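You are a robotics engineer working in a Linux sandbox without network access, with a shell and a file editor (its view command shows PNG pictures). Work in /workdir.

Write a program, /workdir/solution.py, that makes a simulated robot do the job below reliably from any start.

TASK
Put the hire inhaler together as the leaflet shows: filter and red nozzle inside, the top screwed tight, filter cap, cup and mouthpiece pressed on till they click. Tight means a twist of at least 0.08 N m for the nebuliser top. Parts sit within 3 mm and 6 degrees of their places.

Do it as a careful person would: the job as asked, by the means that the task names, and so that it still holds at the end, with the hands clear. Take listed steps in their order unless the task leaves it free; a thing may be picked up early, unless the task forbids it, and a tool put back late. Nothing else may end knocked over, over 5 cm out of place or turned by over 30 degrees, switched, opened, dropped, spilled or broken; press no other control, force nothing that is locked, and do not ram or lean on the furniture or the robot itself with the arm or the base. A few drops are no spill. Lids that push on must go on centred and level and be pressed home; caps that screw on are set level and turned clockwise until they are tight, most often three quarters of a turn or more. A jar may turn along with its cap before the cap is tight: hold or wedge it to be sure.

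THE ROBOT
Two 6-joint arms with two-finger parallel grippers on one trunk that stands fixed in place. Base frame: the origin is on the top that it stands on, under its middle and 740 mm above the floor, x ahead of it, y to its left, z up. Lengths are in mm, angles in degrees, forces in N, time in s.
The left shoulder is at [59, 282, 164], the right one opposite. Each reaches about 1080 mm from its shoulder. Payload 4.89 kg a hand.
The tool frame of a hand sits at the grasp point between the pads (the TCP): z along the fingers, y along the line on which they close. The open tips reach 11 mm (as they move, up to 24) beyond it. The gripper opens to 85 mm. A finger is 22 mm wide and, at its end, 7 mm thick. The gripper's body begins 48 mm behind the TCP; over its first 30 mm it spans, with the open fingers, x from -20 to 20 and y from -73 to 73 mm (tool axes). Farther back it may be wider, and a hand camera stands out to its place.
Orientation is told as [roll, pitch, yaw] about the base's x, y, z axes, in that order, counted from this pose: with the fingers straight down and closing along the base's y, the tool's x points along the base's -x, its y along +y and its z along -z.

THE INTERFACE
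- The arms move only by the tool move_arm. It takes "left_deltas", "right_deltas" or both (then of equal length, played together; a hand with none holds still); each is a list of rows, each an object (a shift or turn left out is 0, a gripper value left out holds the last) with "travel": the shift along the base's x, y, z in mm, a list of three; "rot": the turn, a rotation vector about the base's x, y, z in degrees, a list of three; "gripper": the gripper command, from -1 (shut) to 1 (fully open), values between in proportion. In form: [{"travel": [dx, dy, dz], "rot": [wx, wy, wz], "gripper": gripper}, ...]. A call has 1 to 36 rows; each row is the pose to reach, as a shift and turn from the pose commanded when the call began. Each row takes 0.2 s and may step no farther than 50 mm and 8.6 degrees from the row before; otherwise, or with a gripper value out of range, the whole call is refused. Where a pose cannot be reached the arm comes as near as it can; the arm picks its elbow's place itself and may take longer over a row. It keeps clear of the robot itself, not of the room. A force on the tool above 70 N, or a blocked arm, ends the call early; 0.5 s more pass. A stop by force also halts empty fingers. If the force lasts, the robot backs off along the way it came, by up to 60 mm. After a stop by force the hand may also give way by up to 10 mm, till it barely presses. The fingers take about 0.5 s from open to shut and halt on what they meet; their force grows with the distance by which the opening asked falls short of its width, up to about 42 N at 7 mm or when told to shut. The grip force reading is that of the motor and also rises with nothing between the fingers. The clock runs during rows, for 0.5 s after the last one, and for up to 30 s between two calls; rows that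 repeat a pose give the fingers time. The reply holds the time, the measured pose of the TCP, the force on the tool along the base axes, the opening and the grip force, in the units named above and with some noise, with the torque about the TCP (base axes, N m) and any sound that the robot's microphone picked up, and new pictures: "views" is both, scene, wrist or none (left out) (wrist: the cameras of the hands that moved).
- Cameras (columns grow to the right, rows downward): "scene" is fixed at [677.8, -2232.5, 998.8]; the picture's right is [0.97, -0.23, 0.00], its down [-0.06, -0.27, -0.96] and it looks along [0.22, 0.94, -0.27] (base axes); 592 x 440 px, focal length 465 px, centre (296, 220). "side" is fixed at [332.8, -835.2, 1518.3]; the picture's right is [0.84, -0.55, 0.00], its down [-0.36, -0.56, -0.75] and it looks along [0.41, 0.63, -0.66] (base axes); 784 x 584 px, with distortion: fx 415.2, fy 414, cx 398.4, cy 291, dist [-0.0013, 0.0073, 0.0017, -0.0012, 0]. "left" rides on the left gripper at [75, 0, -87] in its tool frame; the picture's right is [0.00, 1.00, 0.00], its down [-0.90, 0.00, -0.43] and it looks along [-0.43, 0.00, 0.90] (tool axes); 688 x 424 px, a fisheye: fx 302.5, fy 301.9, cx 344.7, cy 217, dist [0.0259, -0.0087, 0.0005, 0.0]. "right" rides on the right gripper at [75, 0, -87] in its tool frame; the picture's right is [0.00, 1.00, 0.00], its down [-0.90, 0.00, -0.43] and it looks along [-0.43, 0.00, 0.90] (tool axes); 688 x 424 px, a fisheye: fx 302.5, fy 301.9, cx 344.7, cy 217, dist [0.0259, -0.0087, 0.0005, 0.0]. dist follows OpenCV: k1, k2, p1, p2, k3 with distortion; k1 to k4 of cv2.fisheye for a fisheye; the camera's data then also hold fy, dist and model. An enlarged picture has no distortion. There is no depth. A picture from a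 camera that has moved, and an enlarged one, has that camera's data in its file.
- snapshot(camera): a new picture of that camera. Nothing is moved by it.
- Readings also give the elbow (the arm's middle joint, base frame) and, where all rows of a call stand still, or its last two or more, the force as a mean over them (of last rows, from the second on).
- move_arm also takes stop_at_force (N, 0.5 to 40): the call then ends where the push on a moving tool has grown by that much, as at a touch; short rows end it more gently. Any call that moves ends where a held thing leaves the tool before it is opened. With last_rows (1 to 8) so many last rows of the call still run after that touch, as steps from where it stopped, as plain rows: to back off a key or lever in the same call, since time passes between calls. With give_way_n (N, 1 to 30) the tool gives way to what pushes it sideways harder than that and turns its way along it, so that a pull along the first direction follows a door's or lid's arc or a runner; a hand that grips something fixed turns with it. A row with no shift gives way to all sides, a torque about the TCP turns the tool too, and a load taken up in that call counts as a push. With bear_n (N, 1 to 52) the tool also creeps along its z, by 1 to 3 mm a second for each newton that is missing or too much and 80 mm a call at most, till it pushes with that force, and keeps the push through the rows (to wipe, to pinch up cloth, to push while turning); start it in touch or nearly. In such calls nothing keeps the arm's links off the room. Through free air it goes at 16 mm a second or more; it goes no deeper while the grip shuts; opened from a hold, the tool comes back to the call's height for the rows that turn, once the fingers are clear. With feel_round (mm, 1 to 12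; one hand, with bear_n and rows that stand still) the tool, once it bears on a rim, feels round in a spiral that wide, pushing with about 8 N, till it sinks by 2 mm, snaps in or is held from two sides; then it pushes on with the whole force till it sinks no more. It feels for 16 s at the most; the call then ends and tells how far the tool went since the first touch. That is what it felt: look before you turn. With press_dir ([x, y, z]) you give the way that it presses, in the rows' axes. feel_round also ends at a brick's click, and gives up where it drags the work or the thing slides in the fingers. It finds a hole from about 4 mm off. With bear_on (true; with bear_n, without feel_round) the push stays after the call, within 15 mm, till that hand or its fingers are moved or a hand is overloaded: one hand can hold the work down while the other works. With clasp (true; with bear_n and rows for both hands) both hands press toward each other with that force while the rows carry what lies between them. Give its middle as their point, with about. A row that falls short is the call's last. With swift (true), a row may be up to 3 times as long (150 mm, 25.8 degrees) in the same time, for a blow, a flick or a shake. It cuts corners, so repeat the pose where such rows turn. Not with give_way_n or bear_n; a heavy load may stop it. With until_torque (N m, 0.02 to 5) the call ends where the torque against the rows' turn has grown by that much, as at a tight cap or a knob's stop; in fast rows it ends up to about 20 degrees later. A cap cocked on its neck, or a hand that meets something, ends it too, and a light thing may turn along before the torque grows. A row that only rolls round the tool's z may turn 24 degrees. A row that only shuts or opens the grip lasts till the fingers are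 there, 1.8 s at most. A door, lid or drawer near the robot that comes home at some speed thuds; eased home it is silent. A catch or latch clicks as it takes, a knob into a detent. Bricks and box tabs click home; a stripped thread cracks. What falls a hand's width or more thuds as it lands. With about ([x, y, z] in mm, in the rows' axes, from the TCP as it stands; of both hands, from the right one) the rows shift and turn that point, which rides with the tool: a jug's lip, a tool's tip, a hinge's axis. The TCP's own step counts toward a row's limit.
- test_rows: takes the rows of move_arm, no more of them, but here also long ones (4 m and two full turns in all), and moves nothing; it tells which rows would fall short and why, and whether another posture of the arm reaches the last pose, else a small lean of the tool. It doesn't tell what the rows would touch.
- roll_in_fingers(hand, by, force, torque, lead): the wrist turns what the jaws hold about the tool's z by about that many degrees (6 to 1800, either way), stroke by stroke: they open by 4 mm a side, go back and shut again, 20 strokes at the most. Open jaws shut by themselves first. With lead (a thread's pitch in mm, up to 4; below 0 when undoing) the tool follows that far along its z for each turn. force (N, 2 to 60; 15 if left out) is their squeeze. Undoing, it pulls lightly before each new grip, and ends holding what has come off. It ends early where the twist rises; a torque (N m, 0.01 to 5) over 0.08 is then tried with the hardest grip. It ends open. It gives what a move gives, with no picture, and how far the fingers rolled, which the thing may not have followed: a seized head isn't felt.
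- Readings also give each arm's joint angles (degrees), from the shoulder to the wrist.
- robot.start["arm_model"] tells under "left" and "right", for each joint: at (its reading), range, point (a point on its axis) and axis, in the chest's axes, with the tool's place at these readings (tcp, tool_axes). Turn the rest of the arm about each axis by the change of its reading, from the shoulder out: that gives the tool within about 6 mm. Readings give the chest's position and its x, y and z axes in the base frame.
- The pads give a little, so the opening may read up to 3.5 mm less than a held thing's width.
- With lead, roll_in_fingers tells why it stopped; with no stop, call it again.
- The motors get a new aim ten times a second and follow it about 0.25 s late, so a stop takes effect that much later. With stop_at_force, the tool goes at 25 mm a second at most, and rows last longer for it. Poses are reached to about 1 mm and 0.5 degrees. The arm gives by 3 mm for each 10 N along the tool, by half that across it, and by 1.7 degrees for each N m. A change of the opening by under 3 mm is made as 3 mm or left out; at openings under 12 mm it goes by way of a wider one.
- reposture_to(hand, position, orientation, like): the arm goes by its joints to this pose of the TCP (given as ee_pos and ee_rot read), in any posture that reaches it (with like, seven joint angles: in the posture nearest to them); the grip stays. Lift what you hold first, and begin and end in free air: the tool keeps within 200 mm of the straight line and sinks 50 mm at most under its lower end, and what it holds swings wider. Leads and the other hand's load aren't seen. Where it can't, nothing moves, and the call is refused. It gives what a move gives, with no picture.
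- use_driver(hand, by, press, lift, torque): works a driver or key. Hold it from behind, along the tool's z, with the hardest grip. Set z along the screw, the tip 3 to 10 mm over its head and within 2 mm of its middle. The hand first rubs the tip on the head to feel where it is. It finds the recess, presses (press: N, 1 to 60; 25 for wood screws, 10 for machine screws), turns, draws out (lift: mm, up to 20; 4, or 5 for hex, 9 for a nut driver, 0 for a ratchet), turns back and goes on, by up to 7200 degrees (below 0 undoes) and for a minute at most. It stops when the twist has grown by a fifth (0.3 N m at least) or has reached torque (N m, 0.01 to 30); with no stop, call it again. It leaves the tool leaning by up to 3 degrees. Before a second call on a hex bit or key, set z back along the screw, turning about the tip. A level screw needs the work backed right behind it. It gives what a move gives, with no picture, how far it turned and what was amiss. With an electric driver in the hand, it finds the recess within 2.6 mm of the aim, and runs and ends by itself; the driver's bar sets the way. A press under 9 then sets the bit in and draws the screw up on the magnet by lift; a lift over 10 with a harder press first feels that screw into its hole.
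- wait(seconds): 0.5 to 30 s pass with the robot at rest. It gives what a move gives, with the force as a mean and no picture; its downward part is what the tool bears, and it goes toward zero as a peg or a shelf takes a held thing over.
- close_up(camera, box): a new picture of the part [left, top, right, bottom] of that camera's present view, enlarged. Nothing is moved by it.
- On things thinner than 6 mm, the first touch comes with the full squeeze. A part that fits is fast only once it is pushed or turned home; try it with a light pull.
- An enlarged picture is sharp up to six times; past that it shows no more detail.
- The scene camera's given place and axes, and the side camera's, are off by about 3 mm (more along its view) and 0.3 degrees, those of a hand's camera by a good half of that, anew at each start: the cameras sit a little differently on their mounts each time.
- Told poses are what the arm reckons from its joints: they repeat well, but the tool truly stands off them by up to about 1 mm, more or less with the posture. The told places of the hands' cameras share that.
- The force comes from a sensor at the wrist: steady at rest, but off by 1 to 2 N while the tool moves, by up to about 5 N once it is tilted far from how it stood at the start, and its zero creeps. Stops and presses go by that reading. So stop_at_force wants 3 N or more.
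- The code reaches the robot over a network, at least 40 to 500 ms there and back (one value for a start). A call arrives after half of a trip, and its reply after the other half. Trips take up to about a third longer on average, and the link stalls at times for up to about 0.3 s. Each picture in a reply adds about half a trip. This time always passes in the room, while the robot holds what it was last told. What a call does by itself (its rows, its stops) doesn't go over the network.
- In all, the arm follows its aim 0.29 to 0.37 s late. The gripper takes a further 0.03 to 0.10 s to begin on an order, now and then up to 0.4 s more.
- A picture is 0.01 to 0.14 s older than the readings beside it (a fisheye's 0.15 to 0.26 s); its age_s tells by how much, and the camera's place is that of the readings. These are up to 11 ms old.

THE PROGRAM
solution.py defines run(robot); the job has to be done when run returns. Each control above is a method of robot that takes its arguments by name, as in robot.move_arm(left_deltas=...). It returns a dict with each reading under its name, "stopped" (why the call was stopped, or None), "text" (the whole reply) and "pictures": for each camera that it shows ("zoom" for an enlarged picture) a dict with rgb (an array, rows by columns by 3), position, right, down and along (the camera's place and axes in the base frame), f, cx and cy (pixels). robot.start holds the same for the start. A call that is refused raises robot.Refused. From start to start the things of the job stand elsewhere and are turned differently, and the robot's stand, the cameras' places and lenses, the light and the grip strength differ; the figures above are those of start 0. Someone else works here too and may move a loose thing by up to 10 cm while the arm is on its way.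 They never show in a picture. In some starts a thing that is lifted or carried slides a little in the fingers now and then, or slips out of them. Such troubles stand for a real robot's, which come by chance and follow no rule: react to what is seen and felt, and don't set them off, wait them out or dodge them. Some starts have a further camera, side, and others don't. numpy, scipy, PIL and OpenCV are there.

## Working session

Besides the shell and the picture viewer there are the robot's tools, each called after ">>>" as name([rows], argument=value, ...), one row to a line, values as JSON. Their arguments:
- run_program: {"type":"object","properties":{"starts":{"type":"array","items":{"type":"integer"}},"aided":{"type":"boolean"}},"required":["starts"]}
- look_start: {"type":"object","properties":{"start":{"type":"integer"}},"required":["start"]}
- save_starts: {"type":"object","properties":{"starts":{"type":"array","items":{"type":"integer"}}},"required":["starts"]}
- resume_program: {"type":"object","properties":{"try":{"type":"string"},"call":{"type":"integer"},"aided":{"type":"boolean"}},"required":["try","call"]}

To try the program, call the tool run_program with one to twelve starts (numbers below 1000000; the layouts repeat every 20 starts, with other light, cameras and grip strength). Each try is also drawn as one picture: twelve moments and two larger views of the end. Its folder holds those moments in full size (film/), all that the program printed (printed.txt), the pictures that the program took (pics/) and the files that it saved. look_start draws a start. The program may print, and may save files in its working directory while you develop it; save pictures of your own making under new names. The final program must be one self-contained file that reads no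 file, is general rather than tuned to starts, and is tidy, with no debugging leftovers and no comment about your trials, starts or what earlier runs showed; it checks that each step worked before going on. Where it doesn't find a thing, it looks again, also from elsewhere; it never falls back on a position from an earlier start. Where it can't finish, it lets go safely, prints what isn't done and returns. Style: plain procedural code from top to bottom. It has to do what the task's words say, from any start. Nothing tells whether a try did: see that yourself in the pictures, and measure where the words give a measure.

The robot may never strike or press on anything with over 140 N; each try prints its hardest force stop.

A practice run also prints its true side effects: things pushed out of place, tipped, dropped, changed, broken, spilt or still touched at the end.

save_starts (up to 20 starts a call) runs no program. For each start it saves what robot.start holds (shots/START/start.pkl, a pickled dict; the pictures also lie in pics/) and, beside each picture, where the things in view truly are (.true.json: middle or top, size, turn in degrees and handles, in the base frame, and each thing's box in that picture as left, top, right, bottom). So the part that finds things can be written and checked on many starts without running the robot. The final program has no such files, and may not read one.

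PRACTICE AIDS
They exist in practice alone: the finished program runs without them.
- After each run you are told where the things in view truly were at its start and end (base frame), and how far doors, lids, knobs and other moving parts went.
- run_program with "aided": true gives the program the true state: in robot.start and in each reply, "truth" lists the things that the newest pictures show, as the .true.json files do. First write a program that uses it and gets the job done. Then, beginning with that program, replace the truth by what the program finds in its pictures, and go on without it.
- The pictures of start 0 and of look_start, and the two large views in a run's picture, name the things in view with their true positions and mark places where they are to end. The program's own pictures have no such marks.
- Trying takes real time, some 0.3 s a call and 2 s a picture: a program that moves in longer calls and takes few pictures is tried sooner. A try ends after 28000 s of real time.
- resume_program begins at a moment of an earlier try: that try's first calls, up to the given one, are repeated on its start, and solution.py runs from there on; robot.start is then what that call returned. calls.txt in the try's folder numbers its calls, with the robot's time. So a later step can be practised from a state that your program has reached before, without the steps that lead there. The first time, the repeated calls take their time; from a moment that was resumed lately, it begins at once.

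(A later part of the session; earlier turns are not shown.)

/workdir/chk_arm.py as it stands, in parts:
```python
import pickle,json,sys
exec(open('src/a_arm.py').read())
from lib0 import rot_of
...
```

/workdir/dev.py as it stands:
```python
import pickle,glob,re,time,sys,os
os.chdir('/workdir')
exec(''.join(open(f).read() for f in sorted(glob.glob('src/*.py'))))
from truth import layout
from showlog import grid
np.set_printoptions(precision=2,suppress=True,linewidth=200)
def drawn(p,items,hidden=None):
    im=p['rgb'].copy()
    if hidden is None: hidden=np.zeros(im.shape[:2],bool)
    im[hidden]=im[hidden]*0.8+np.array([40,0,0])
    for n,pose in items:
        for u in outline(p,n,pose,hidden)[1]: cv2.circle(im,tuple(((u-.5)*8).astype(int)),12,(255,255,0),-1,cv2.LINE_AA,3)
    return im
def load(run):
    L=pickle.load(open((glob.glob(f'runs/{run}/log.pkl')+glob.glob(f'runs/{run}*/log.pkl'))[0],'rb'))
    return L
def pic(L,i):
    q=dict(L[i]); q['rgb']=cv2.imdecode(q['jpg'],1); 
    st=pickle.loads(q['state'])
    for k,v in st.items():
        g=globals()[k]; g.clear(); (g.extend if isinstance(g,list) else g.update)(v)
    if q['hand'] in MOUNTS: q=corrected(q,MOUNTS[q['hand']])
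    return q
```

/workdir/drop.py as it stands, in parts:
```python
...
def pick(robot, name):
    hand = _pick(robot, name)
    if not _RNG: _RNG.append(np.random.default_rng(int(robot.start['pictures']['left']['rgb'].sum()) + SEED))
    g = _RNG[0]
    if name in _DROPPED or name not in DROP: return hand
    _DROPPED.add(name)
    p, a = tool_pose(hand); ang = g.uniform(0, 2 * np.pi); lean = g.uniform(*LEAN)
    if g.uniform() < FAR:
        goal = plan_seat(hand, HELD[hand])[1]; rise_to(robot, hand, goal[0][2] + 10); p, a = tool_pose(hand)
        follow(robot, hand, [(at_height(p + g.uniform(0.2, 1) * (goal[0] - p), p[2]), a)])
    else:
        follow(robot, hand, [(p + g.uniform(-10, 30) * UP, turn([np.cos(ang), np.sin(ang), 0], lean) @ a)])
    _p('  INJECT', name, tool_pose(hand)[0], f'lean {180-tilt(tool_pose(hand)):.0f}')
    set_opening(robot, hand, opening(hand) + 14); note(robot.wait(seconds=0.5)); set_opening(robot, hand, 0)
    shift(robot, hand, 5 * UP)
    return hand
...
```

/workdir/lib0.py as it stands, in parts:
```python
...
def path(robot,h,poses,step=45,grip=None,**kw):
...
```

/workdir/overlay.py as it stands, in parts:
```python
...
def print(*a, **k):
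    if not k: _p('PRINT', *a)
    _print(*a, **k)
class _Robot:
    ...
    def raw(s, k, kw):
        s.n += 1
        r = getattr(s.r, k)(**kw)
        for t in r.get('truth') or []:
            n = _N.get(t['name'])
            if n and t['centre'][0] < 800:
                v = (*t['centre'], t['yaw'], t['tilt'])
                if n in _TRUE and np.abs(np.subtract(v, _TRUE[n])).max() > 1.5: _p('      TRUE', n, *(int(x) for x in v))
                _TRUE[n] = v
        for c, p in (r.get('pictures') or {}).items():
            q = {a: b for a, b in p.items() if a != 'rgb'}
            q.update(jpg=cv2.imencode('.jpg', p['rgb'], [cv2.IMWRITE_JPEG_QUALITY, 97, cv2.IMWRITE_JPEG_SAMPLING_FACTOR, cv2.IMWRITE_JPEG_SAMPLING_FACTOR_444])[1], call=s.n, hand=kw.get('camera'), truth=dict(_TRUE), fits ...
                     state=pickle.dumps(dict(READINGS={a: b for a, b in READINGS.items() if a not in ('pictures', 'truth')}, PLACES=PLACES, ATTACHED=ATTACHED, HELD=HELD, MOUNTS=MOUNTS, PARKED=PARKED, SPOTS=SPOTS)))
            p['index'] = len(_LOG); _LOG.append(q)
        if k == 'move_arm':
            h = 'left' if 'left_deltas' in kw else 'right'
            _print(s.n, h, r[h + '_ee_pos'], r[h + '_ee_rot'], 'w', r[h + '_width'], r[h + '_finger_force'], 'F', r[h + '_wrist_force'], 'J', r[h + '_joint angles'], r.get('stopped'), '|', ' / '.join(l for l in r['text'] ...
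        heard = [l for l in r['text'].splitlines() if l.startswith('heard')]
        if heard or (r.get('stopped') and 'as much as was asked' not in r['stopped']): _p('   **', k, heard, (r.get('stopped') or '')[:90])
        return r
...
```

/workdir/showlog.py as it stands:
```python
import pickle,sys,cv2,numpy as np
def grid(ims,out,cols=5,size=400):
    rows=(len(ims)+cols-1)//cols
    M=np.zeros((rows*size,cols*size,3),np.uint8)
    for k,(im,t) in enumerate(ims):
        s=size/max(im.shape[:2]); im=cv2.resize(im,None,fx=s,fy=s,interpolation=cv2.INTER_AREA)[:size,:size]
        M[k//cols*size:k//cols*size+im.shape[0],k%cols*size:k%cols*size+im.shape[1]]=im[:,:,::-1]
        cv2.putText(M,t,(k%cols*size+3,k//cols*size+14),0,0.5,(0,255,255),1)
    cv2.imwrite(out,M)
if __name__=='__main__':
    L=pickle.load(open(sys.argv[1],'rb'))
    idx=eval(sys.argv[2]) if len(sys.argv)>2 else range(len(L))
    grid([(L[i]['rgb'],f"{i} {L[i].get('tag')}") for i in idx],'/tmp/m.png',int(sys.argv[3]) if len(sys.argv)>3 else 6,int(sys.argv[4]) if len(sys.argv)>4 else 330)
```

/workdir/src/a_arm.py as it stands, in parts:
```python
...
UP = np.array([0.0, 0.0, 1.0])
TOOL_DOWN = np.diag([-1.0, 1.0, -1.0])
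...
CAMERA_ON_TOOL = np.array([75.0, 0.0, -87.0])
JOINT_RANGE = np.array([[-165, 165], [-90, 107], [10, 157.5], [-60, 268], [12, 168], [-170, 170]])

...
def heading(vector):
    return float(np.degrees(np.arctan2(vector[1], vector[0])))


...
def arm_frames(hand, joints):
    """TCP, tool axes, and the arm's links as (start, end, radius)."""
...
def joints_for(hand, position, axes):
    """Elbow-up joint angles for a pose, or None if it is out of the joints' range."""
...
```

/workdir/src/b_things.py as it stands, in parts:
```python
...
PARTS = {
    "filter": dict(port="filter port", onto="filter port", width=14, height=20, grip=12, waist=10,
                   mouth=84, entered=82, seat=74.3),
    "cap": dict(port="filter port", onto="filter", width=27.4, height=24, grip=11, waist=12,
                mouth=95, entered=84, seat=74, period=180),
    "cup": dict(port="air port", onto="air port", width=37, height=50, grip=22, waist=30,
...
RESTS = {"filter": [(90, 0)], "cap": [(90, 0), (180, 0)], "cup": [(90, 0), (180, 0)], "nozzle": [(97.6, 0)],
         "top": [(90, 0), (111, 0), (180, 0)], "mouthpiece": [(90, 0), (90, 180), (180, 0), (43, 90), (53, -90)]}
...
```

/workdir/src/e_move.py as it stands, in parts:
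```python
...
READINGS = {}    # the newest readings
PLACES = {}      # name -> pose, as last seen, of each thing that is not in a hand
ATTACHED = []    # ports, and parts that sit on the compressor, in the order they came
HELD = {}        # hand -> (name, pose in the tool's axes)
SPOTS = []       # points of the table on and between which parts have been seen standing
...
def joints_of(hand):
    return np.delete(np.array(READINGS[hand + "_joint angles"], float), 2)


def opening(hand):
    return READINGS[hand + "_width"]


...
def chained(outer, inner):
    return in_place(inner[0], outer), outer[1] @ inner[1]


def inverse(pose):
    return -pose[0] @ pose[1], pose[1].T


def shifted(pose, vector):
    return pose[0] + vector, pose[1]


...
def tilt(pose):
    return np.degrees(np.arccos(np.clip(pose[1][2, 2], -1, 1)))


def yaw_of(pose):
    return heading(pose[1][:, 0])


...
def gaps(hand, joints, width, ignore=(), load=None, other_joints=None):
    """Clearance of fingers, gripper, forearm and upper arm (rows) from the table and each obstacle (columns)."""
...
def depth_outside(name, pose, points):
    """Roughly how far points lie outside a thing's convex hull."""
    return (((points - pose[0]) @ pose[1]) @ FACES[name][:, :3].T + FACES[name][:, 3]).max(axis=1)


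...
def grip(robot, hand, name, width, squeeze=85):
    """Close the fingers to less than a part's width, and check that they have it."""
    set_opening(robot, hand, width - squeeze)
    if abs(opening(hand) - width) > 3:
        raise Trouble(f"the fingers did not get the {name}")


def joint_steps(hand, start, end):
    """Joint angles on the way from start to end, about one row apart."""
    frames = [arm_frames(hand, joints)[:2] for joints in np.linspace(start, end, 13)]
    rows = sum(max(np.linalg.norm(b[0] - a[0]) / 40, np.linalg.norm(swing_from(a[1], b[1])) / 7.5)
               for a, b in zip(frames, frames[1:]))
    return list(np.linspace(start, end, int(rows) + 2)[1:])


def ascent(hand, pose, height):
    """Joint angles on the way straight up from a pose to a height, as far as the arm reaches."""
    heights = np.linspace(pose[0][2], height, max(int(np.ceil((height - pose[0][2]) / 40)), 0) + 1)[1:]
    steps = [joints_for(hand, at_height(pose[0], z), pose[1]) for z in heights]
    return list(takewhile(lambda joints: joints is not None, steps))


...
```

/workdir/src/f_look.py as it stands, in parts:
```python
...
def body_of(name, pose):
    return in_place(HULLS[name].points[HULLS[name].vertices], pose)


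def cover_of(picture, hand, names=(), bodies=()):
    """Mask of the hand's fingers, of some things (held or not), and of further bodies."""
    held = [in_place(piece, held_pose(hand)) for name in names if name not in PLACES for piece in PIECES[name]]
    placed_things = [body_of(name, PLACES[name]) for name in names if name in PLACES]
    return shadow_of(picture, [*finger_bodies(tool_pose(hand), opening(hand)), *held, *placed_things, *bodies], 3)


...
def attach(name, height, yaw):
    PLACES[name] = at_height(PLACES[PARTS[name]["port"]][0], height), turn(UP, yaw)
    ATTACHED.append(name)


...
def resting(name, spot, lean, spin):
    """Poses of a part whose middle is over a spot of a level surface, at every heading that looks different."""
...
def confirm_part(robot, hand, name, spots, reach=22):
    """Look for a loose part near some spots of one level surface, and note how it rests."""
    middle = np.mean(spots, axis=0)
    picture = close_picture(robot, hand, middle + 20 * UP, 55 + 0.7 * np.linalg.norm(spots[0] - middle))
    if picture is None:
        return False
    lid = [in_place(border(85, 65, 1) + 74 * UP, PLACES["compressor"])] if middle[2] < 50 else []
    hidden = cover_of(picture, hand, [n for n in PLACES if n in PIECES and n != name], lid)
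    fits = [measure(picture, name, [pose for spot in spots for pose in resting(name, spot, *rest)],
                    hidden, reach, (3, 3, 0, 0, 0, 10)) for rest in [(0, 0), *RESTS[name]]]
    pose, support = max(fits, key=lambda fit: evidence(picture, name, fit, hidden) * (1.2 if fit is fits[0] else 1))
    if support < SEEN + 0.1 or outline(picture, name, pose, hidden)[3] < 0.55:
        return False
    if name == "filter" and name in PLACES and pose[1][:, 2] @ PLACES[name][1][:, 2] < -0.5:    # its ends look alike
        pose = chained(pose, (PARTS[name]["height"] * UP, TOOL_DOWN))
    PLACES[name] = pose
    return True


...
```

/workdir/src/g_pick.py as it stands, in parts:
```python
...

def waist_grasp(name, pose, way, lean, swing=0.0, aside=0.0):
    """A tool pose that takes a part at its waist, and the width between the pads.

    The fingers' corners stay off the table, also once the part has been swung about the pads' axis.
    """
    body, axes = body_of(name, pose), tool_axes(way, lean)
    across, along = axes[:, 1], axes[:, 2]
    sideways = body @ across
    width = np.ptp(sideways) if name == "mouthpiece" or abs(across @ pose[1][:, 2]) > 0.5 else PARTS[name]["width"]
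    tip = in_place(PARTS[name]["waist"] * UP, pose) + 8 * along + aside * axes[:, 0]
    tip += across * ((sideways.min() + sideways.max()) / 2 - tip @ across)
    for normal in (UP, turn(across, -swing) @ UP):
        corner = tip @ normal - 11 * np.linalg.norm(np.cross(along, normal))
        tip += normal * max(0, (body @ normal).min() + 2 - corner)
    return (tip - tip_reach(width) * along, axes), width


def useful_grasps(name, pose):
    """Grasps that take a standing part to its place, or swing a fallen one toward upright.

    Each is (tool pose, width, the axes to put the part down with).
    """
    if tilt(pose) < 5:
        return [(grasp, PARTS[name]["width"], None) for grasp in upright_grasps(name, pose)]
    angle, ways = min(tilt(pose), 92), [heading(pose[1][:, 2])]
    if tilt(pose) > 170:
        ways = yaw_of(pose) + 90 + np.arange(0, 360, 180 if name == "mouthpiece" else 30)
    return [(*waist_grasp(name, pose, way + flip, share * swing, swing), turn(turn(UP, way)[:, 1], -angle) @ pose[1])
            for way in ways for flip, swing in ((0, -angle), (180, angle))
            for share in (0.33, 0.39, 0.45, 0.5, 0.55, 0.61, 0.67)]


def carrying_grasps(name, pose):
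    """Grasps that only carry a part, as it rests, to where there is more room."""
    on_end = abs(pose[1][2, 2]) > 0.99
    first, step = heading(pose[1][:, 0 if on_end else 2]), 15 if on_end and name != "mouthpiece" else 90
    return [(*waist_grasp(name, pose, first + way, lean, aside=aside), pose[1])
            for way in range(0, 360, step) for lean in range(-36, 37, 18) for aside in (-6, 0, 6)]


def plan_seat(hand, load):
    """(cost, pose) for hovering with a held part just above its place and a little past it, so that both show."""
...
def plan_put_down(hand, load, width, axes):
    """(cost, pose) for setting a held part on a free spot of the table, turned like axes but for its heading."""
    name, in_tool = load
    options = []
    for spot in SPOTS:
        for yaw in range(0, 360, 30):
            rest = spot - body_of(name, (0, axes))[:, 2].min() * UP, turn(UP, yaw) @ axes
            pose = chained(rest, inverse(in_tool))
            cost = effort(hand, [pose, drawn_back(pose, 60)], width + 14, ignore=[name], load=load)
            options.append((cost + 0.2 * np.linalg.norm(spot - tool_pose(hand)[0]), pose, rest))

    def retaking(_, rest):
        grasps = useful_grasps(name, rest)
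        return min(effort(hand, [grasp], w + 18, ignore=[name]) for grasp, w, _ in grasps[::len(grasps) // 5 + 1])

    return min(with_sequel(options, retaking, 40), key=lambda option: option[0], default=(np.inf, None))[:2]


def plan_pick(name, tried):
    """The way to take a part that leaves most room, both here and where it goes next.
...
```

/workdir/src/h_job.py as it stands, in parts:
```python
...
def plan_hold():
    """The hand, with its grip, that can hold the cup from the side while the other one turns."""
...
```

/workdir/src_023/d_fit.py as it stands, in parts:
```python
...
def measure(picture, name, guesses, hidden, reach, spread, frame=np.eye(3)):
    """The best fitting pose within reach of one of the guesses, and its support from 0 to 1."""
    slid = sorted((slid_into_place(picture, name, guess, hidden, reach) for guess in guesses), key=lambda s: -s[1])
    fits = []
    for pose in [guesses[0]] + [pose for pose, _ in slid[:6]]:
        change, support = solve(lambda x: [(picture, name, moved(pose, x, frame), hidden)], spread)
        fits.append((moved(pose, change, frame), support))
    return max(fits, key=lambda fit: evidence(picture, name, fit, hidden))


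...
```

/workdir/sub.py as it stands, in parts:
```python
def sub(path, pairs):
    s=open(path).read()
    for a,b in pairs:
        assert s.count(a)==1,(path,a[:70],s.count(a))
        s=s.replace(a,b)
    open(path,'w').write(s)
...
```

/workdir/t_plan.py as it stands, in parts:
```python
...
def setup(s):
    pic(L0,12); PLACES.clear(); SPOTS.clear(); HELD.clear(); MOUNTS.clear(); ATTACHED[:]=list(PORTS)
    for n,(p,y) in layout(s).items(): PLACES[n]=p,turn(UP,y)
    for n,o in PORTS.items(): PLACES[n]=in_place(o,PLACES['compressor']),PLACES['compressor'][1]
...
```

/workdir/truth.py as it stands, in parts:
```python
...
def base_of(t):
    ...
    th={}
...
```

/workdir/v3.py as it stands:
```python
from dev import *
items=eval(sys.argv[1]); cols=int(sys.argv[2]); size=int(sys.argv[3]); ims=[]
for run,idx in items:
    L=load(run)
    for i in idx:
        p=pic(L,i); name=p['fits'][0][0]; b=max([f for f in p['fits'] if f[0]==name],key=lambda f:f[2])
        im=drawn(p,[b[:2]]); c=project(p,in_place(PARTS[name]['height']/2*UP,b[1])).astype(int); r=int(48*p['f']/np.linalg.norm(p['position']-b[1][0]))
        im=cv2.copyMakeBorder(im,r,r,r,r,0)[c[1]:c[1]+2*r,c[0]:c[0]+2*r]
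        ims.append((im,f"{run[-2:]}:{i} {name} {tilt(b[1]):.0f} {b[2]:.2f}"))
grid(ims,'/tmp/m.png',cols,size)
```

```bash
cd /workdir && f() { awk -v n="$2" '/INJECT/{on=($0~"INJECT "n)} on' runs/024_start$1/log.txt | grep -v "found compr\| pic .* \(filter port\|air port\|filter\|cap\|cup\|nozzle\|top\) " | cut -c1-130 | head -$3; }; echo "== 5 mouth"; f 5 mouth 42 | grep -v "sup 0.[0-4]"; echo "== 14 mouth"; f 14 mouth 200 | grep -v " pic "
```

```text
== 5 mouth
[442 1109s]   INJECT mouthpiece [129.2 130.7  54.6] lean 46
[443 1109s]       TRUE mouthpiece 114 153 17 172 42
[471 1152s] found leaflet [159.0, -245.0, 0.0] 135/0 filter [481.0, -39.0, 0.0] -1/0 cap [306.0, -177.0, 0.0] 119/0 cup [438.0, -1
[477 1161s]    pic 110 mouthpiece [111.1 153.3  -0. ] d [ -6.9 -15.7  -0. ] yaw 163.3 tilt 0 sup 0.66
[477 1161s]    pic 110 mouthpiece [108.  147.4  37.3] d [-10.  -21.5   0. ] yaw -17.3 tilt 180 sup 0.66
[477 1161s]    pic 110 mouthpiece [106.1 135.4   9.6] d [  0.7 -33.6   0. ] yaw 164.8 tilt 43 sup 0.73
[477 1161s] found mouthpiece [106.0, 135.0, 10.0] 165/43 
[477 1161s]    plan 2597 the mouthpiece is out of reach
[481 1183s]    pic 111 mouthpiece [111.4 134.    9.6] d [ 14.6 -13.5   0. ] yaw 171.8 tilt 43 sup 0.50
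[487 1200s]    pic 114 mouthpiece [111.4 134.1   9.6] d [ 15.8 -13.7   0. ] yaw 171.8 tilt 43 sup 0.50
[489 1231s]    pic 115 mouthpiece [111.9 150.4  37.3] d [3.6 2.6 0. ] yaw -17.1 tilt 180 sup 0.58
[489 1231s]    pic 115 mouthpiece [112.9 137.1   9.6] d [ 17.2 -10.7   0. ] yaw -177.0 tilt 43 sup 0.61
[489 1231s]    pic 115 mouthpiece [113.3 134.   11.3] d [ 19.8 -13.8   0. ] yaw 4.3 tilt 53 sup 0.59
== 14 mouth
[486  988s]   INJECT mouthpiece [ 95.8 143.7  58.5] lean 42
[487  988s]       TRUE mouthpiece 96 206 18 -179 48
[488  989s]       TRUE mouthpiece 122 206 14 68 92
[516 1024s] found leaflet [208.0, -281.0, 0.0] 127/0 filter [138.0, 199.0, 7.0] -43/90 cap [359.0, -231.0, 0.0] 150/0 cup [194.0, 
[522 1032s] found mouthpiece [115.0, 187.0, 14.0] -164/90 
[522 1032s]    plan 2741 the mouthpiece is out of reach
[526 1049s]    plan 2511 the mouthpiece is out of reach
[529 1074s] taking mouthpiece left yaw 315 lean 18 w 37.3 [125.8 200.6  29.7]
[531 1079s]       TRUE mouthpiece 121 205 14 95 91
[532 1080s]       TRUE mouthpiece 121 206 69 94 91
[532 1082s]    plan 342 there is no room to put the mo
[533 1082s]       TRUE mouthpiece 479 7 38 53 92
[534 1087s]       TRUE mouthpiece 478 7 39 51 92
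[535 1088s]       TRUE mouthpiece 477 7 14 52 92
[536 1093s]       TRUE mouthpiece 477 7 14 65 92
[537 1097s] put down left [495.1 -12.5  92.8] lean 18
[537 1097s]    plan 536 the mouthpiece is out of reach
[541 1108s]    plan 545 the mouthpiece is out of reach
[544 1128s] taking mouthpiece left yaw 223 lean 35 w 71.0 [485.5  15.2  20.9]
[547 1134s]       TRUE mouthpiece 477 7 69 65 92
[547 1136s]    plan 539 there is no room to put the mo
[547 1136s] PRINT     mouthpiece there is no clear way
[551 1141s]       TRUE mouthpiece 477 6 109 65 92
[551 1143s]    plan 311 there is no room to put the mo
[552 1143s]       TRUE mouthpiece 478 7 44 65 92
[553 1145s]       TRUE mouthpiece 478 7 14 65 92
[555 1155s] put down left [512.   39.1  69.2] lean 35
[592 1204s] found leaflet [209.0, -279.0, 0.0] 127/0 cap [359.0, -231.0, 0.0] 149/0 cup [195.0, 147.0, 0.0] -1/0 nozzle [400.0, -1
[598 1211s] found mouthpiece [469.0, -16.0, 14.0] -164/90 
[598 1211s]    plan 675 the mouthpiece is out of reach
[602 1226s]    plan 545 the mouthpiece is out of reach
[604 1246s] taking mouthpiece left yaw 223 lean 35 w 71.0 [486.4  14.8  20.9]
[606 1250s]       TRUE mouthpiece 478 7 14 41 92
[607 1252s]       TRUE mouthpiece 477 7 69 40 92
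[607 1255s]    plan 539 there is no room to put the mo
[607 1255s] PRINT     mouthpiece there is no clear way
[607 1255s] PRINT mouthpiece tilt 92 FAILED
[611 1260s]       TRUE mouthpiece 477 7 109 40 92
[611 1261s]    plan 311 there is no room to put the mo
[612 1261s]       TRUE mouthpiece 479 8 43 41 92
[613 1263s]       TRUE mouthpiece 479 8 14 41 92
[614 1270s]       TRUE mouthpiece 479 8 14 64 92
[615 1273s] put down left [513.   39.8  70. ] lean 35
[622 1285s] PRINT | 1285s cpu 386
```

```bash
cd /workdir && grep -n " pic .*mouthpiece" runs/024_start14/log.txt | awk '{print $5}' | uniq | tail -8 | tr '\n' ' '; python3 v3.py "[('024_start5',[110,111,115]),('024_start14',[121,122,123,124,125])]" 4 380 2>&1 | tail -2
```

```text
6 7 23 24 mouthpiece                      ~~~~~~~~~^^^
IndexError: list index out of range
```

```bash
cd /workdir && grep " pic .*mouthpiece" runs/024_start14/log.txt | sed 's/.*pic \([0-9]*\).*/\1/' | uniq | tail -7 | tr '\n' ',' > /tmp/idx; cat /tmp/idx; python3 v3.py "[('024_start5',[110,111,115]),('024_start14',[$(cat /tmp/idx)][:5])]" 4 380 2>&1 | tail -2
```

```text
113,119,132,133,134,154,155,
```

View /tmp/m.png

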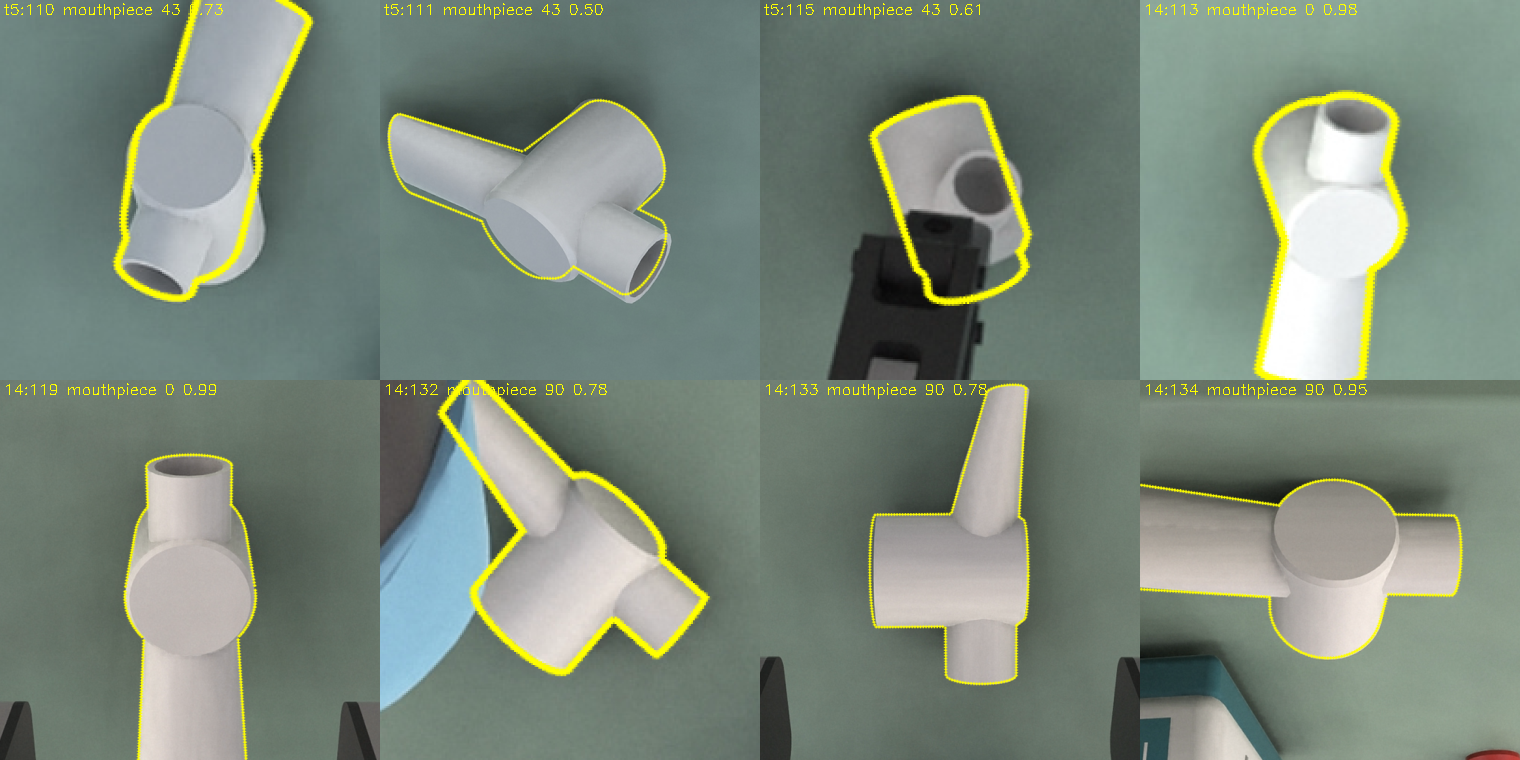

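```bash
cd /workdir && cat > t_way.py <<'EOF'
import dev
from dev import *
L=load('024_start5'); p=pic(L,111); hid=cover_of(p,L[111]['hand'])
g=[f for f in p['fits'] if abs(tilt(f[1])-43)<1][0][1]
for sp in ((3,3,0,0,0,10),(3,3,0.5,5,5,10),(3,3,3,10,10,10)):
    r,s=measure(p,'mouthpiece',[g],hid,14,sp); print(sp,r[0],round(tilt(r),1),r[1][2],round(s,2),body_of('mouthpiece',r)[:,2].min())
def put(h,pose):
    READINGS[h+'_joint angles']=list(np.insert(joints_for(h,*pose),2,0)); READINGS[h+'_ee_pos']=pose[0]; READINGS[h+'_ee_rot']=Rotation.from_matrix(pose[1]@TOOL_DOWN).as_euler('xyz',degrees=True)
L=load('024_start14'); p=pic(L,134); name='mouthpiece'; PLACES[name]=max(p['fits'],key=lambda f:f[2])[1]
t=time.time(); hand,grasp,hover,width,axes=plan_pick(name,[]); print(hand,grasp[0],time.time()-t)
HELD[hand]=name,chained(inverse(grasp),PLACES.pop(name)); put(hand,shifted(grasp,55*UP)); READINGS[hand+'_width']=71
c,pose=plan_put_down(hand,HELD[hand],71,axes); goal=shifted(pose,30*UP); print(c,pose[0],joints_of(hand),joints_for(hand,*goal))
first,last=joints_of(hand),joints_for(hand,*goal); start=arm_frames(hand,first)[:2]; scene=dict(width=71,load=HELD[hand])
needed=np.minimum(np.minimum(gaps(hand,first,**scene),gaps(hand,last,**scene))-3,18)
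for height in (60,150,300,500):
    up,down=[first]+ascent(hand,start,height),[last]+ascent(hand,goal,height); way=up[1:]+joint_steps(hand,up[-1],down[-1])+down[-2::-1]
    G=np.array([gaps(hand,j,**scene)-needed for j in way]); k=np.unravel_index(G.argmin(),G.shape); print(height,len(up),len(down),G.min(),k,way[k[0]],(['table','pole','far','farhand','own']+list(PLACES))[k[2]])
EOF
python3 t_way.py
```

```text
(3, 3, 0, 0, 0, 10) [111.39 134.05   9.62] 43.0 [-0.    0.68  0.73] 0.51 0.0
(3, 3, 0.5, 5, 5, 10) [112.37 133.53   8.43] 41.9 [-0.19  0.64  0.74] 1.0 -0.9803836622445399
(3, 3, 3, 10, 10, 10) [111.62 133.75   7.36] 41.4 [-0.2   0.63  0.75] 0.99 -1.9549925664972019
left [485.46  15.19  20.87] 4.252403020858765
539.1124014824193 [ 71.   166.42  32.22] [  17.74   26.51  100.87  108.65   59.76 -123.95] [ 98.74   5.06 144.6  121.45 139.27 -54.71]
60 1 1 -69.85770219001242 (np.int64(12), np.int64(2), np.int64(1)) [ 79.68  10.11 134.31 118.44 120.56 -71.  ] pole
150 3 4 -63.09123560246173 (np.int64(15), np.int64(2), np.int64(1)) [ 84.44  -4.02 130.93 100.37 125.24 -66.93] pole
300 7 7 -49.48893517317148 (np.int64(19), np.int64(2), np.int64(1)) [ 84.44 -14.26 114.48  73.69 125.24 -66.93] pole
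500 12 12 -25.254714835990058 (np.int64(25), np.int64(2), np.int64(1)) [ 89.21 -14.29  85.49  44.11 129.92 -62.85] pole
```

```bash
cd /workdir && cat > t_plan2.py <<'EOF'
from t_plan import *
for s in range(20):
    setup(s); pans=[]; out=[]
    for n in PARTS:
        r=plan_pick(n,[]); pans.append(joints_for(r[0],*r[1])[0]); out.append(round(costs[-1]))
        if r[4] is None: pans.append(joints_for(r[0],*plan_seat(r[0],(n,chained(inverse(r[1]),PLACES[n])))[1])[0])
        attach(n,PARTS[n]['seat'],yaw_of(PLACES['compressor']))
        if n=='top': h,pose=plan_hold(); hold=(h[0],round(costs[-1]),round(joints_for(h,*pose)[0]))
    print(s,round(max(pans)),hold,end=' | ')
EOF
python3 t_plan2.py
```

```text
0 58 ('r', 789, 27) | 1 59 ('r', 789, 26) | 2 63 ('r', 789, 29) | 3 61 ('r', 789, 27) | 4 55 ('r', 789, 24) | 5 59 ('l', 789, 10) | 6 58 ('r', 789, 30) | 7 63 ('r', 789, 22) | 8 56 ('r', 789, 24) | 9 61 ('r', 789, 19) | 10 71 ('l', 789, 18) | 11 77 ('r', 791, 21) | 12 60 ('r', 789, 28) | 13 49 ('r', 789, 24) | 14 65 ('l', 789, 14) | 15 62 ('l', 794, 15) | 16 66 ('l', 789, 13) | 17 62 ('r', 789, 25) | 18 62 ('r', 789, 29) | 19 58 ('r', 789, 22) | 
```

```bash
cd /workdir && python3 - <<'EOF'
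from sub import *
sub('src/a_arm.py',[("[[-165, 165], [-90, 107]","[[-165, 80], [-90, 107]")])
sub('src/e_move.py',[("if abs(opening(hand) - width) > 3:","if abs(opening(hand) - width) > 5:")])
sub('src/f_look.py',[("""    fits = [measure(picture, name, [pose for spot in spots for pose in resting(name, spot, *rest)],
                    hidden, reach, (3, 3, 0, 0, 0, 10)) for rest in [(0, 0), *RESTS[name]]]
""","""    fits = []
    for lean, spin in [(0, 0), *RESTS[name]]:
        wobble = 0 < lean < 90    # propped on a tube's end, it tips to one side
        guesses = [pose for spot in spots for pose in resting(name, spot, lean, spin)]
        fits.append(measure(picture, name, guesses, hidden, reach, (3, 3, 0.7 * wobble, 6 * wobble, 6 * wobble, 10)))
""")])
sub('src/g_pick.py',[("""    for spot in SPOTS:
        for yaw in range(0, 360, 30):
""","""    for spot in SPOTS:
        if any(depth_outside(n, pose, spot[None])[0] < 30 for n, pose in PLACES.items() if n not in (name, *ATTACHED)):
            continue
        for yaw in range(0, 360, 30):
"""),
("""    angle, ways = min(tilt(pose), 92), [heading(pose[1][:, 2])]
    if tilt(pose) > 170:
        ways = yaw_of(pose) + 90 + np.arange(0, 360, 180 if name == "mouthpiece" else 30)
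""","""    angle, ways = min(tilt(pose), 92), [main_heading(pose)]
    if tilt(pose) > 170:
        ways = main_heading(pose) + np.arange(0, 360, 180 if name == "mouthpiece" else 30)
"""),
("""    on_end = abs(pose[1][2, 2]) > 0.99
    first, step = heading(pose[1][:, 0 if on_end else 2]), 15 if on_end and name != "mouthpiece" else 90
    return [(*waist_grasp(name, pose, first + way, lean, aside=aside), pose[1])
""","""    step = 15 if abs(pose[1][2, 2]) > 0.99 and name != "mouthpiece" else 90
    return [(*waist_grasp(name, pose, main_heading(pose) + way, lean, aside=aside), pose[1])
"""),
("""def waist_grasp(""","""def main_heading(pose):
    \"\"\"The heading of a lying part's axis; of a steeper one, that of its tubes on the side that it leans to.\"\"\"
    if abs(pose[1][2, 2]) < 0.5:
        return heading(pose[1][:, 2])
    return heading(pose[1][:, 1] * (1 if pose[1][2, 1] <= 0 else -1))


def waist_grasp("""),
])
EOF
python3 - <<'EOF'
import sys; sys.path.insert(0,'/workdir')
from dev import *
for rest in RESTS['mouthpiece']:
    p=resting('mouthpiece',np.zeros(3),*rest)[5]; print(rest,main_heading(p),heading(p[1][:,2]))
EOF
sed -i 's/^SEED = 0.*/SEED = 1; DROP = []; LEAN = (0, 15); FAR = 0.7/' drop.py && python3 - <<'EOF'
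from sub import *
sub('/workdir/drop.py',[("    g = _RNG[0]\n","    g = _RNG[0]\n    if not DROP: DROP.extend(g.choice(list(PARTS), 2, replace=False))\n")])
EOF
sh build.sh drop.py
```

```text
(90, 0) 29.999999999999996 29.999999999999996
(90, 180) 29.999999999999996 29.999999999999996
(180, 0) 120.00000000000001 29.999999999999996
(43, 90) 29.99999999999998 29.999999999999996
(53, -90) 30.00000000000001 29.999999999999993
1566 solution.py
```

>>> run_program(starts=[5,10,14,19,3,11,16,7], aided=true)

```text
start 5: the program ran to its end; ended at 1053 s after 448 calls; force stops 0; side effects: none; picture: runs/025_start5/film.png
truly, at the start (base frame, mm): inhaler compressor middle [289.0, -9.0, 43.0], turned 146.0 degrees; air filter middle [480.0, -46.0, 10.0], turned 164.0 degrees; nozzle insert middle [396.0, -180.0, 23.0], turned 166.0 degrees; filter cap middle [306.0, -183.0, 12.0], turned 141.0 degrees; medicine cup middle [241.0, 153.0, 25.0], turned 146.0 degrees; nebuliser top middle [125.0, 49.0, 21.0], turned 111.0 degrees; mouthpiece middle [92.0, 205.0, 19.0], turned 147.0 degrees; leaflet middle [163.0, -243.0, 133.0], turned 135.0 degrees
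truly, at the end (base frame, mm): inhaler compressor middle [231.0, -55.0, 43.0], turned 151.0 degrees; nozzle insert middle [196.0, -36.0, 115.0], turned 159.0 degrees; filter cap middle [273.0, -78.0, 86.0], turned 150.0 degrees; medicine cup middle [196.0, -36.0, 99.0], turned 171.0 degrees; nebuliser top middle [196.0, -36.0, 137.0], turned -70.0 degrees; mouthpiece middle [200.0, -28.0, 161.0], turned 151.0 degrees
Trouble with the filter: the compressor is not where it was.
Trouble with the filter: the filter has slipped out of the fingers.
Trouble with the cup: the cup has slipped out of the fingers.
The inhaler is put together.
twist 0.03 twist 0.40 | 1053s cpu 191

start 10: the program ran to its end; ended at 994 s after 489 calls; force stops 0; side effects: none; picture: runs/025_start10/film.png
truly, at the start (base frame, mm): inhaler compressor middle [246.0, -15.0, 43.0], turned 128.0 degrees; air filter middle [442.0, -158.0, 10.0], turned 174.0 degrees; nozzle insert middle [505.0, -98.0, 23.0], turned 124.0 degrees; filter cap middle [373.0, -194.0, 12.0], turned 163.0 degrees; medicine cup middle [259.0, 135.0, 25.0], turned 146.0 degrees; nebuliser top middle [158.0, 103.0, 21.0], turned 108.0 degrees; mouthpiece middle [81.0, 194.0, 19.0], turned 138.0 degrees; leaflet middle [206.0, -226.0, 133.0], turned 129.0 degrees
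truly, at the end (base frame, mm): inhaler compressor middle [245.0, -15.0, 43.0], turned 128.0 degrees; air filter middle [275.0, -53.0, 84.0], turned -91.0 degrees; nozzle insert middle [220.0, 16.0, 115.0], turned 98.0 degrees; filter cap middle [275.0, -53.0, 86.0], turned 128.0 degrees; medicine cup middle [220.0, 16.0, 99.0], turned 122.0 degrees; nebuliser top middle [220.0, 16.0, 137.0], turned -73.0 degrees; mouthpiece middle [227.0, 21.0, 161.0], turned 128.0 degrees
Trouble with the filter: the filter has slipped out of the fingers.
Trouble with the filter: the fingers did not get the filter.
Trouble with the cap: the cap has slipped out of the fingers.
Trouble with the cap: the cap has slipped out of the fingers.
The inhaler is put together.
twist 0.02 twist 0.32 | 994s cpu 210

start 14: the program ran to its end; ended at 969 s after 473 calls; force stops 0; side effects: none; picture: runs/025_start14/film.png
truly, at the start (base frame, mm): inhaler compressor middle [309.0, -28.0, 43.0], turned 145.0 degrees; air filter middle [471.0, -11.0, 10.0], turned 102.0 degrees; nozzle insert middle [403.0, -192.0, 23.0], turned 151.0 degrees; filter cap middle [363.0, -229.0, 12.0], turned 132.0 degrees; medicine cup middle [193.0, 148.0, 25.0], turned 114.0 degrees; nebuliser top middle [131.0, 47.0, 21.0], turned 158.0 degrees; mouthpiece middle [81.0, 169.0, 19.0], turned 169.0 degrees
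truly, at the end (base frame, mm): inhaler compressor middle [308.0, -28.0, 43.0], turned 145.0 degrees; air filter middle [347.0, -56.0, 84.0], turned 21.0 degrees; nozzle insert middle [275.0, -5.0, 115.0], turned 145.0 degrees; filter cap middle [347.0, -55.0, 86.0], turned 145.0 degrees; medicine cup middle [275.0, -5.0, 99.0], turned 96.0 degrees; nebuliser top middle [275.0, -5.0, 137.0], turned -16.0 degrees; mouthpiece middle [280.0, 2.0, 161.0], turned 145.0 degrees
Trouble with the filter: the filter has slipped out of the fingers.
Trouble with the filter: the filter has slipped out of the fingers.
Trouble with the mouthpiece: the mouthpiece has slipped out of the fingers.
Trouble with the mouthpiece: the mouthpiece has slipped out of the fingers.
The inhaler is put together.
twist 0.01 twist 0.36 | 969s cpu 203

start 19: the program ran to its end; ended at 468 s after 334 calls; force stops 0; side effects: none; picture: runs/025_start19/film.png
truly, at the start (base frame, mm): inhaler compressor middle [331.0, 18.0, 43.0], turned 44.0 degrees; air filter middle [320.0, -125.0, 10.0], turned 44.0 degrees; nozzle insert middle [173.0, 15.0, 23.0], turned 59.0 degrees; filter cap middle [246.0, -136.0, 12.0], turned 20.0 degrees; medicine cup middle [503.0, 83.0, 25.0], turned 79.0 degrees; nebuliser top middle [431.0, 170.0, 21.0], turned 69.0 degrees; mouthpiece middle [549.0, 222.0, 19.0], turned 55.0 degrees; leaflet middle [185.0, 231.0, 133.0], turned 57.0 degrees
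truly, at the end (base frame, mm): inhaler compressor middle [331.0, 18.0, 43.0], turned 44.0 degrees; nozzle insert middle [211.0, 20.0, 9.0], turned 120.0 degrees; filter cap middle [297.0, -15.0, 86.0], turned 44.0 degrees; medicine cup middle [360.0, 46.0, 99.0], turned 84.0 degrees; nebuliser top middle [431.0, 170.0, 21.0], turned 69.0 degrees; mouthpiece middle [549.0, 222.0, 19.0], turned 55.0 degrees
Trouble with the filter: the filter has slipped out of the fingers.
Trouble with the nozzle: the nozzle has slipped out of the fingers.
Trouble with the nozzle: the nozzle is out of reach.
Trouble with the nozzle: the nozzle is out of reach.
Trouble with the nozzle: the nozzle is out of reach.
Trouble with the nozzle: the nozzle is out of reach.
Trouble with the nozzle: the nozzle is out of reach.
Not done: nozzle, top, mouthpiece.
| 468s cpu 108

start 3: the program ran to its end; ended at 1125 s after 557 calls; force stops 0; side effects: ih nozzle on the floor; picture: runs/025_start3/film.png
truly, at the start (base frame, mm): inhaler compressor middle [357.0, 76.0, 43.0], turned 59.0 degrees; air filter middle [378.0, -55.0, 10.0], turned 41.0 degrees; nozzle insert middle [235.0, -169.0, 23.0], turned 84.0 degrees; filter cap middle [209.0, 3.0, 12.0], turned 56.0 degrees; medicine cup middle [513.0, 48.0, 25.0], turned 59.0 degrees; nebuliser top middle [441.0, 208.0, 21.0], turned 35.0 degrees; mouthpiece middle [584.0, 245.0, 19.0], turned 103.0 degrees; leaflet middle [170.0, 252.0, 133.0], turned 57.0 degrees
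truly, at the end (base frame, mm): inhaler compressor middle [357.0, 76.0, 43.0], turned 59.0 degrees; filter cap middle [332.0, 35.0, 86.0], turned 59.0 degrees; medicine cup middle [378.0, 110.0, 99.0], turned 70.0 degrees; nebuliser top middle [441.0, 208.0, 21.0], turned 35.0 degrees; mouthpiece middle [584.0, 245.0, 19.0], turned 103.0 degrees
Trouble with the nozzle: the nozzle has slipped out of the fingers.
Trouble with the nozzle: the nozzle is not under the fingertips.
Trouble with the nozzle: the nozzle is not under the fingertips.
Trouble with the nozzle: the nozzle is not under the fingertips.
Trouble with the nozzle: the nozzle is not under the fingertips.
Trouble with the nozzle: the nozzle is not under the fingertips.
Not done: nozzle, top, mouthpiece.
| 1125s cpu 496

start 11: the program ran to its end; ended at 796 s after 377 calls; force stops 0; side effects: none; picture: runs/025_start11/film.png
truly, at the start (base frame, mm): inhaler compressor middle [138.0, 35.0, 43.0], turned -93.0 degrees; air filter middle [-8.0, 119.0, 10.0], turned -130.0 degrees; nozzle insert middle [110.0, 181.0, 23.0], turned -79.0 degrees; filter cap middle [253.0, 87.0, 12.0], turned -71.0 degrees; medicine cup middle [9.0, -109.0, 25.0], turned -80.0 degrees; nebuliser top middle [222.0, -123.0, 21.0], turned -81.0 degrees; mouthpiece middle [124.0, -151.0, 19.0], turned -63.0 degrees; leaflet middle [407.0, 129.0, 133.0], turned -92.0 degrees; leaflet middle [851.0, 20.0, 133.0], turned 90.0 degrees; new diaphragm middle [980.0, -280.0, 15.0], turned 90.0 degrees
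truly, at the end (base frame, mm): inhaler compressor middle [138.0, 35.0, 43.0], turned -93.0 degrees; air filter middle [141.0, 82.0, 84.0], turned -112.0 degrees; nozzle insert middle [136.0, -5.0, 115.0], turned -89.0 degrees; filter cap middle [141.0, 83.0, 86.0], turned -93.0 degrees; medicine cup middle [136.0, -5.0, 99.0], turned -104.0 degrees; nebuliser top middle [136.0, -5.0, 137.0], turned 94.0 degrees; mouthpiece middle [127.0, -5.0, 161.0], turned -94.0 degrees
Trouble with the nozzle: the nozzle has slipped out of the fingers.
Trouble with the mouthpiece: the mouthpiece has slipped out of the fingers.
The inhaler is put together.
twist 0.01 twist 0.35 | 796s cpu 148

start 16: the program ran to its end; ended at 831 s after 419 calls; force stops 0; side effects: none; picture: runs/025_start16/film.png
truly, at the start (base frame, mm): inhaler compressor middle [268.0, -13.0, 43.0], turned 113.0 degrees; air filter middle [430.0, -123.0, 10.0], turned 140.0 degrees; nozzle insert middle [485.0, -30.0, 23.0], turned 102.0 degrees; filter cap middle [401.0, -188.0, 12.0], turned 166.0 degrees; medicine cup middle [196.0, 145.0, 25.0], turned 116.0 degrees; nebuliser top middle [143.0, 90.0, 21.0], turned 139.0 degrees; mouthpiece middle [101.0, 172.0, 19.0], turned 159.0 degrees; leaflet middle [160.0, -241.0, 133.0], turned 135.0 degrees
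truly, at the end (base frame, mm): inhaler compressor middle [268.0, -13.0, 43.0], turned 113.0 degrees; nozzle insert middle [253.0, 23.0, 115.0], turned 86.0 degrees; filter cap middle [286.0, -58.0, 86.0], turned 113.0 degrees; medicine cup middle [252.0, 23.0, 99.0], turned 98.0 degrees; nebuliser top middle [252.0, 23.0, 137.0], turned -50.0 degrees; mouthpiece middle [260.0, 27.0, 161.0], turned 113.0 degrees
Trouble with the top: the fingers did not get the top.
Trouble with the top: the top has slipped out of the fingers.
Trouble with the mouthpiece: the mouthpiece has slipped out of the fingers.
The inhaler is put together.
twist 0.03 twist 0.33 | 831s cpu 174

start 7: the program ran to its end; ended at 927 s after 483 calls; force stops 0; side effects: none; picture: runs/025_start7/film.png
truly, at the start (base frame, mm): inhaler compressor middle [316.0, 47.0, 43.0], turned 31.0 degrees; air filter middle [177.0, -73.0, 10.0], turned 73.0 degrees; nozzle insert middle [209.0, -173.0, 23.0], turned 27.0 degrees; filter cap middle [150.0, -29.0, 12.0], turned 16.0 degrees; medicine cup middle [487.0, 41.0, 25.0], turned 33.0 degrees; nebuliser top middle [433.0, 235.0, 21.0], turned 67.0 degrees; mouthpiece middle [522.0, 201.0, 19.0], turned 89.0 degrees; leaflet middle [236.0, 271.0, 133.0], turned 50.0 degrees
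truly, at the end (base frame, mm): inhaler compressor middle [316.0, 48.0, 43.0], turned 31.0 degrees; air filter middle [275.0, 24.0, 84.0], turned 75.0 degrees; nozzle insert middle [351.0, 68.0, 115.0], turned 36.0 degrees; filter cap middle [275.0, 23.0, 86.0], turned 31.0 degrees; medicine cup middle [351.0, 68.0, 99.0], turned 36.0 degrees; nebuliser top middle [351.0, 68.0, 137.0], turned -125.0 degrees; mouthpiece middle [488.0, 453.0, 17.0], turned 145.0 degrees
Trouble with the cup: the cup has slipped out of the fingers.
Trouble with the mouthpiece: the mouthpiece has slipped out of the fingers.
Trouble with the mouthpiece: the fingers did not get the mouthpiece.
Trouble with the mouthpiece: the fingers did not get the mouthpiece.
Trouble with the mouthpiece: the fingers did not get the mouthpiece.
Trouble with the mouthpiece: the fingers did not get the mouthpiece.
Trouble with the mouthpiece: the fingers did not get the mouthpiece.
Not done: mouthpiece.
twist 0.03 twist 0.33 | 927s cpu 231
```

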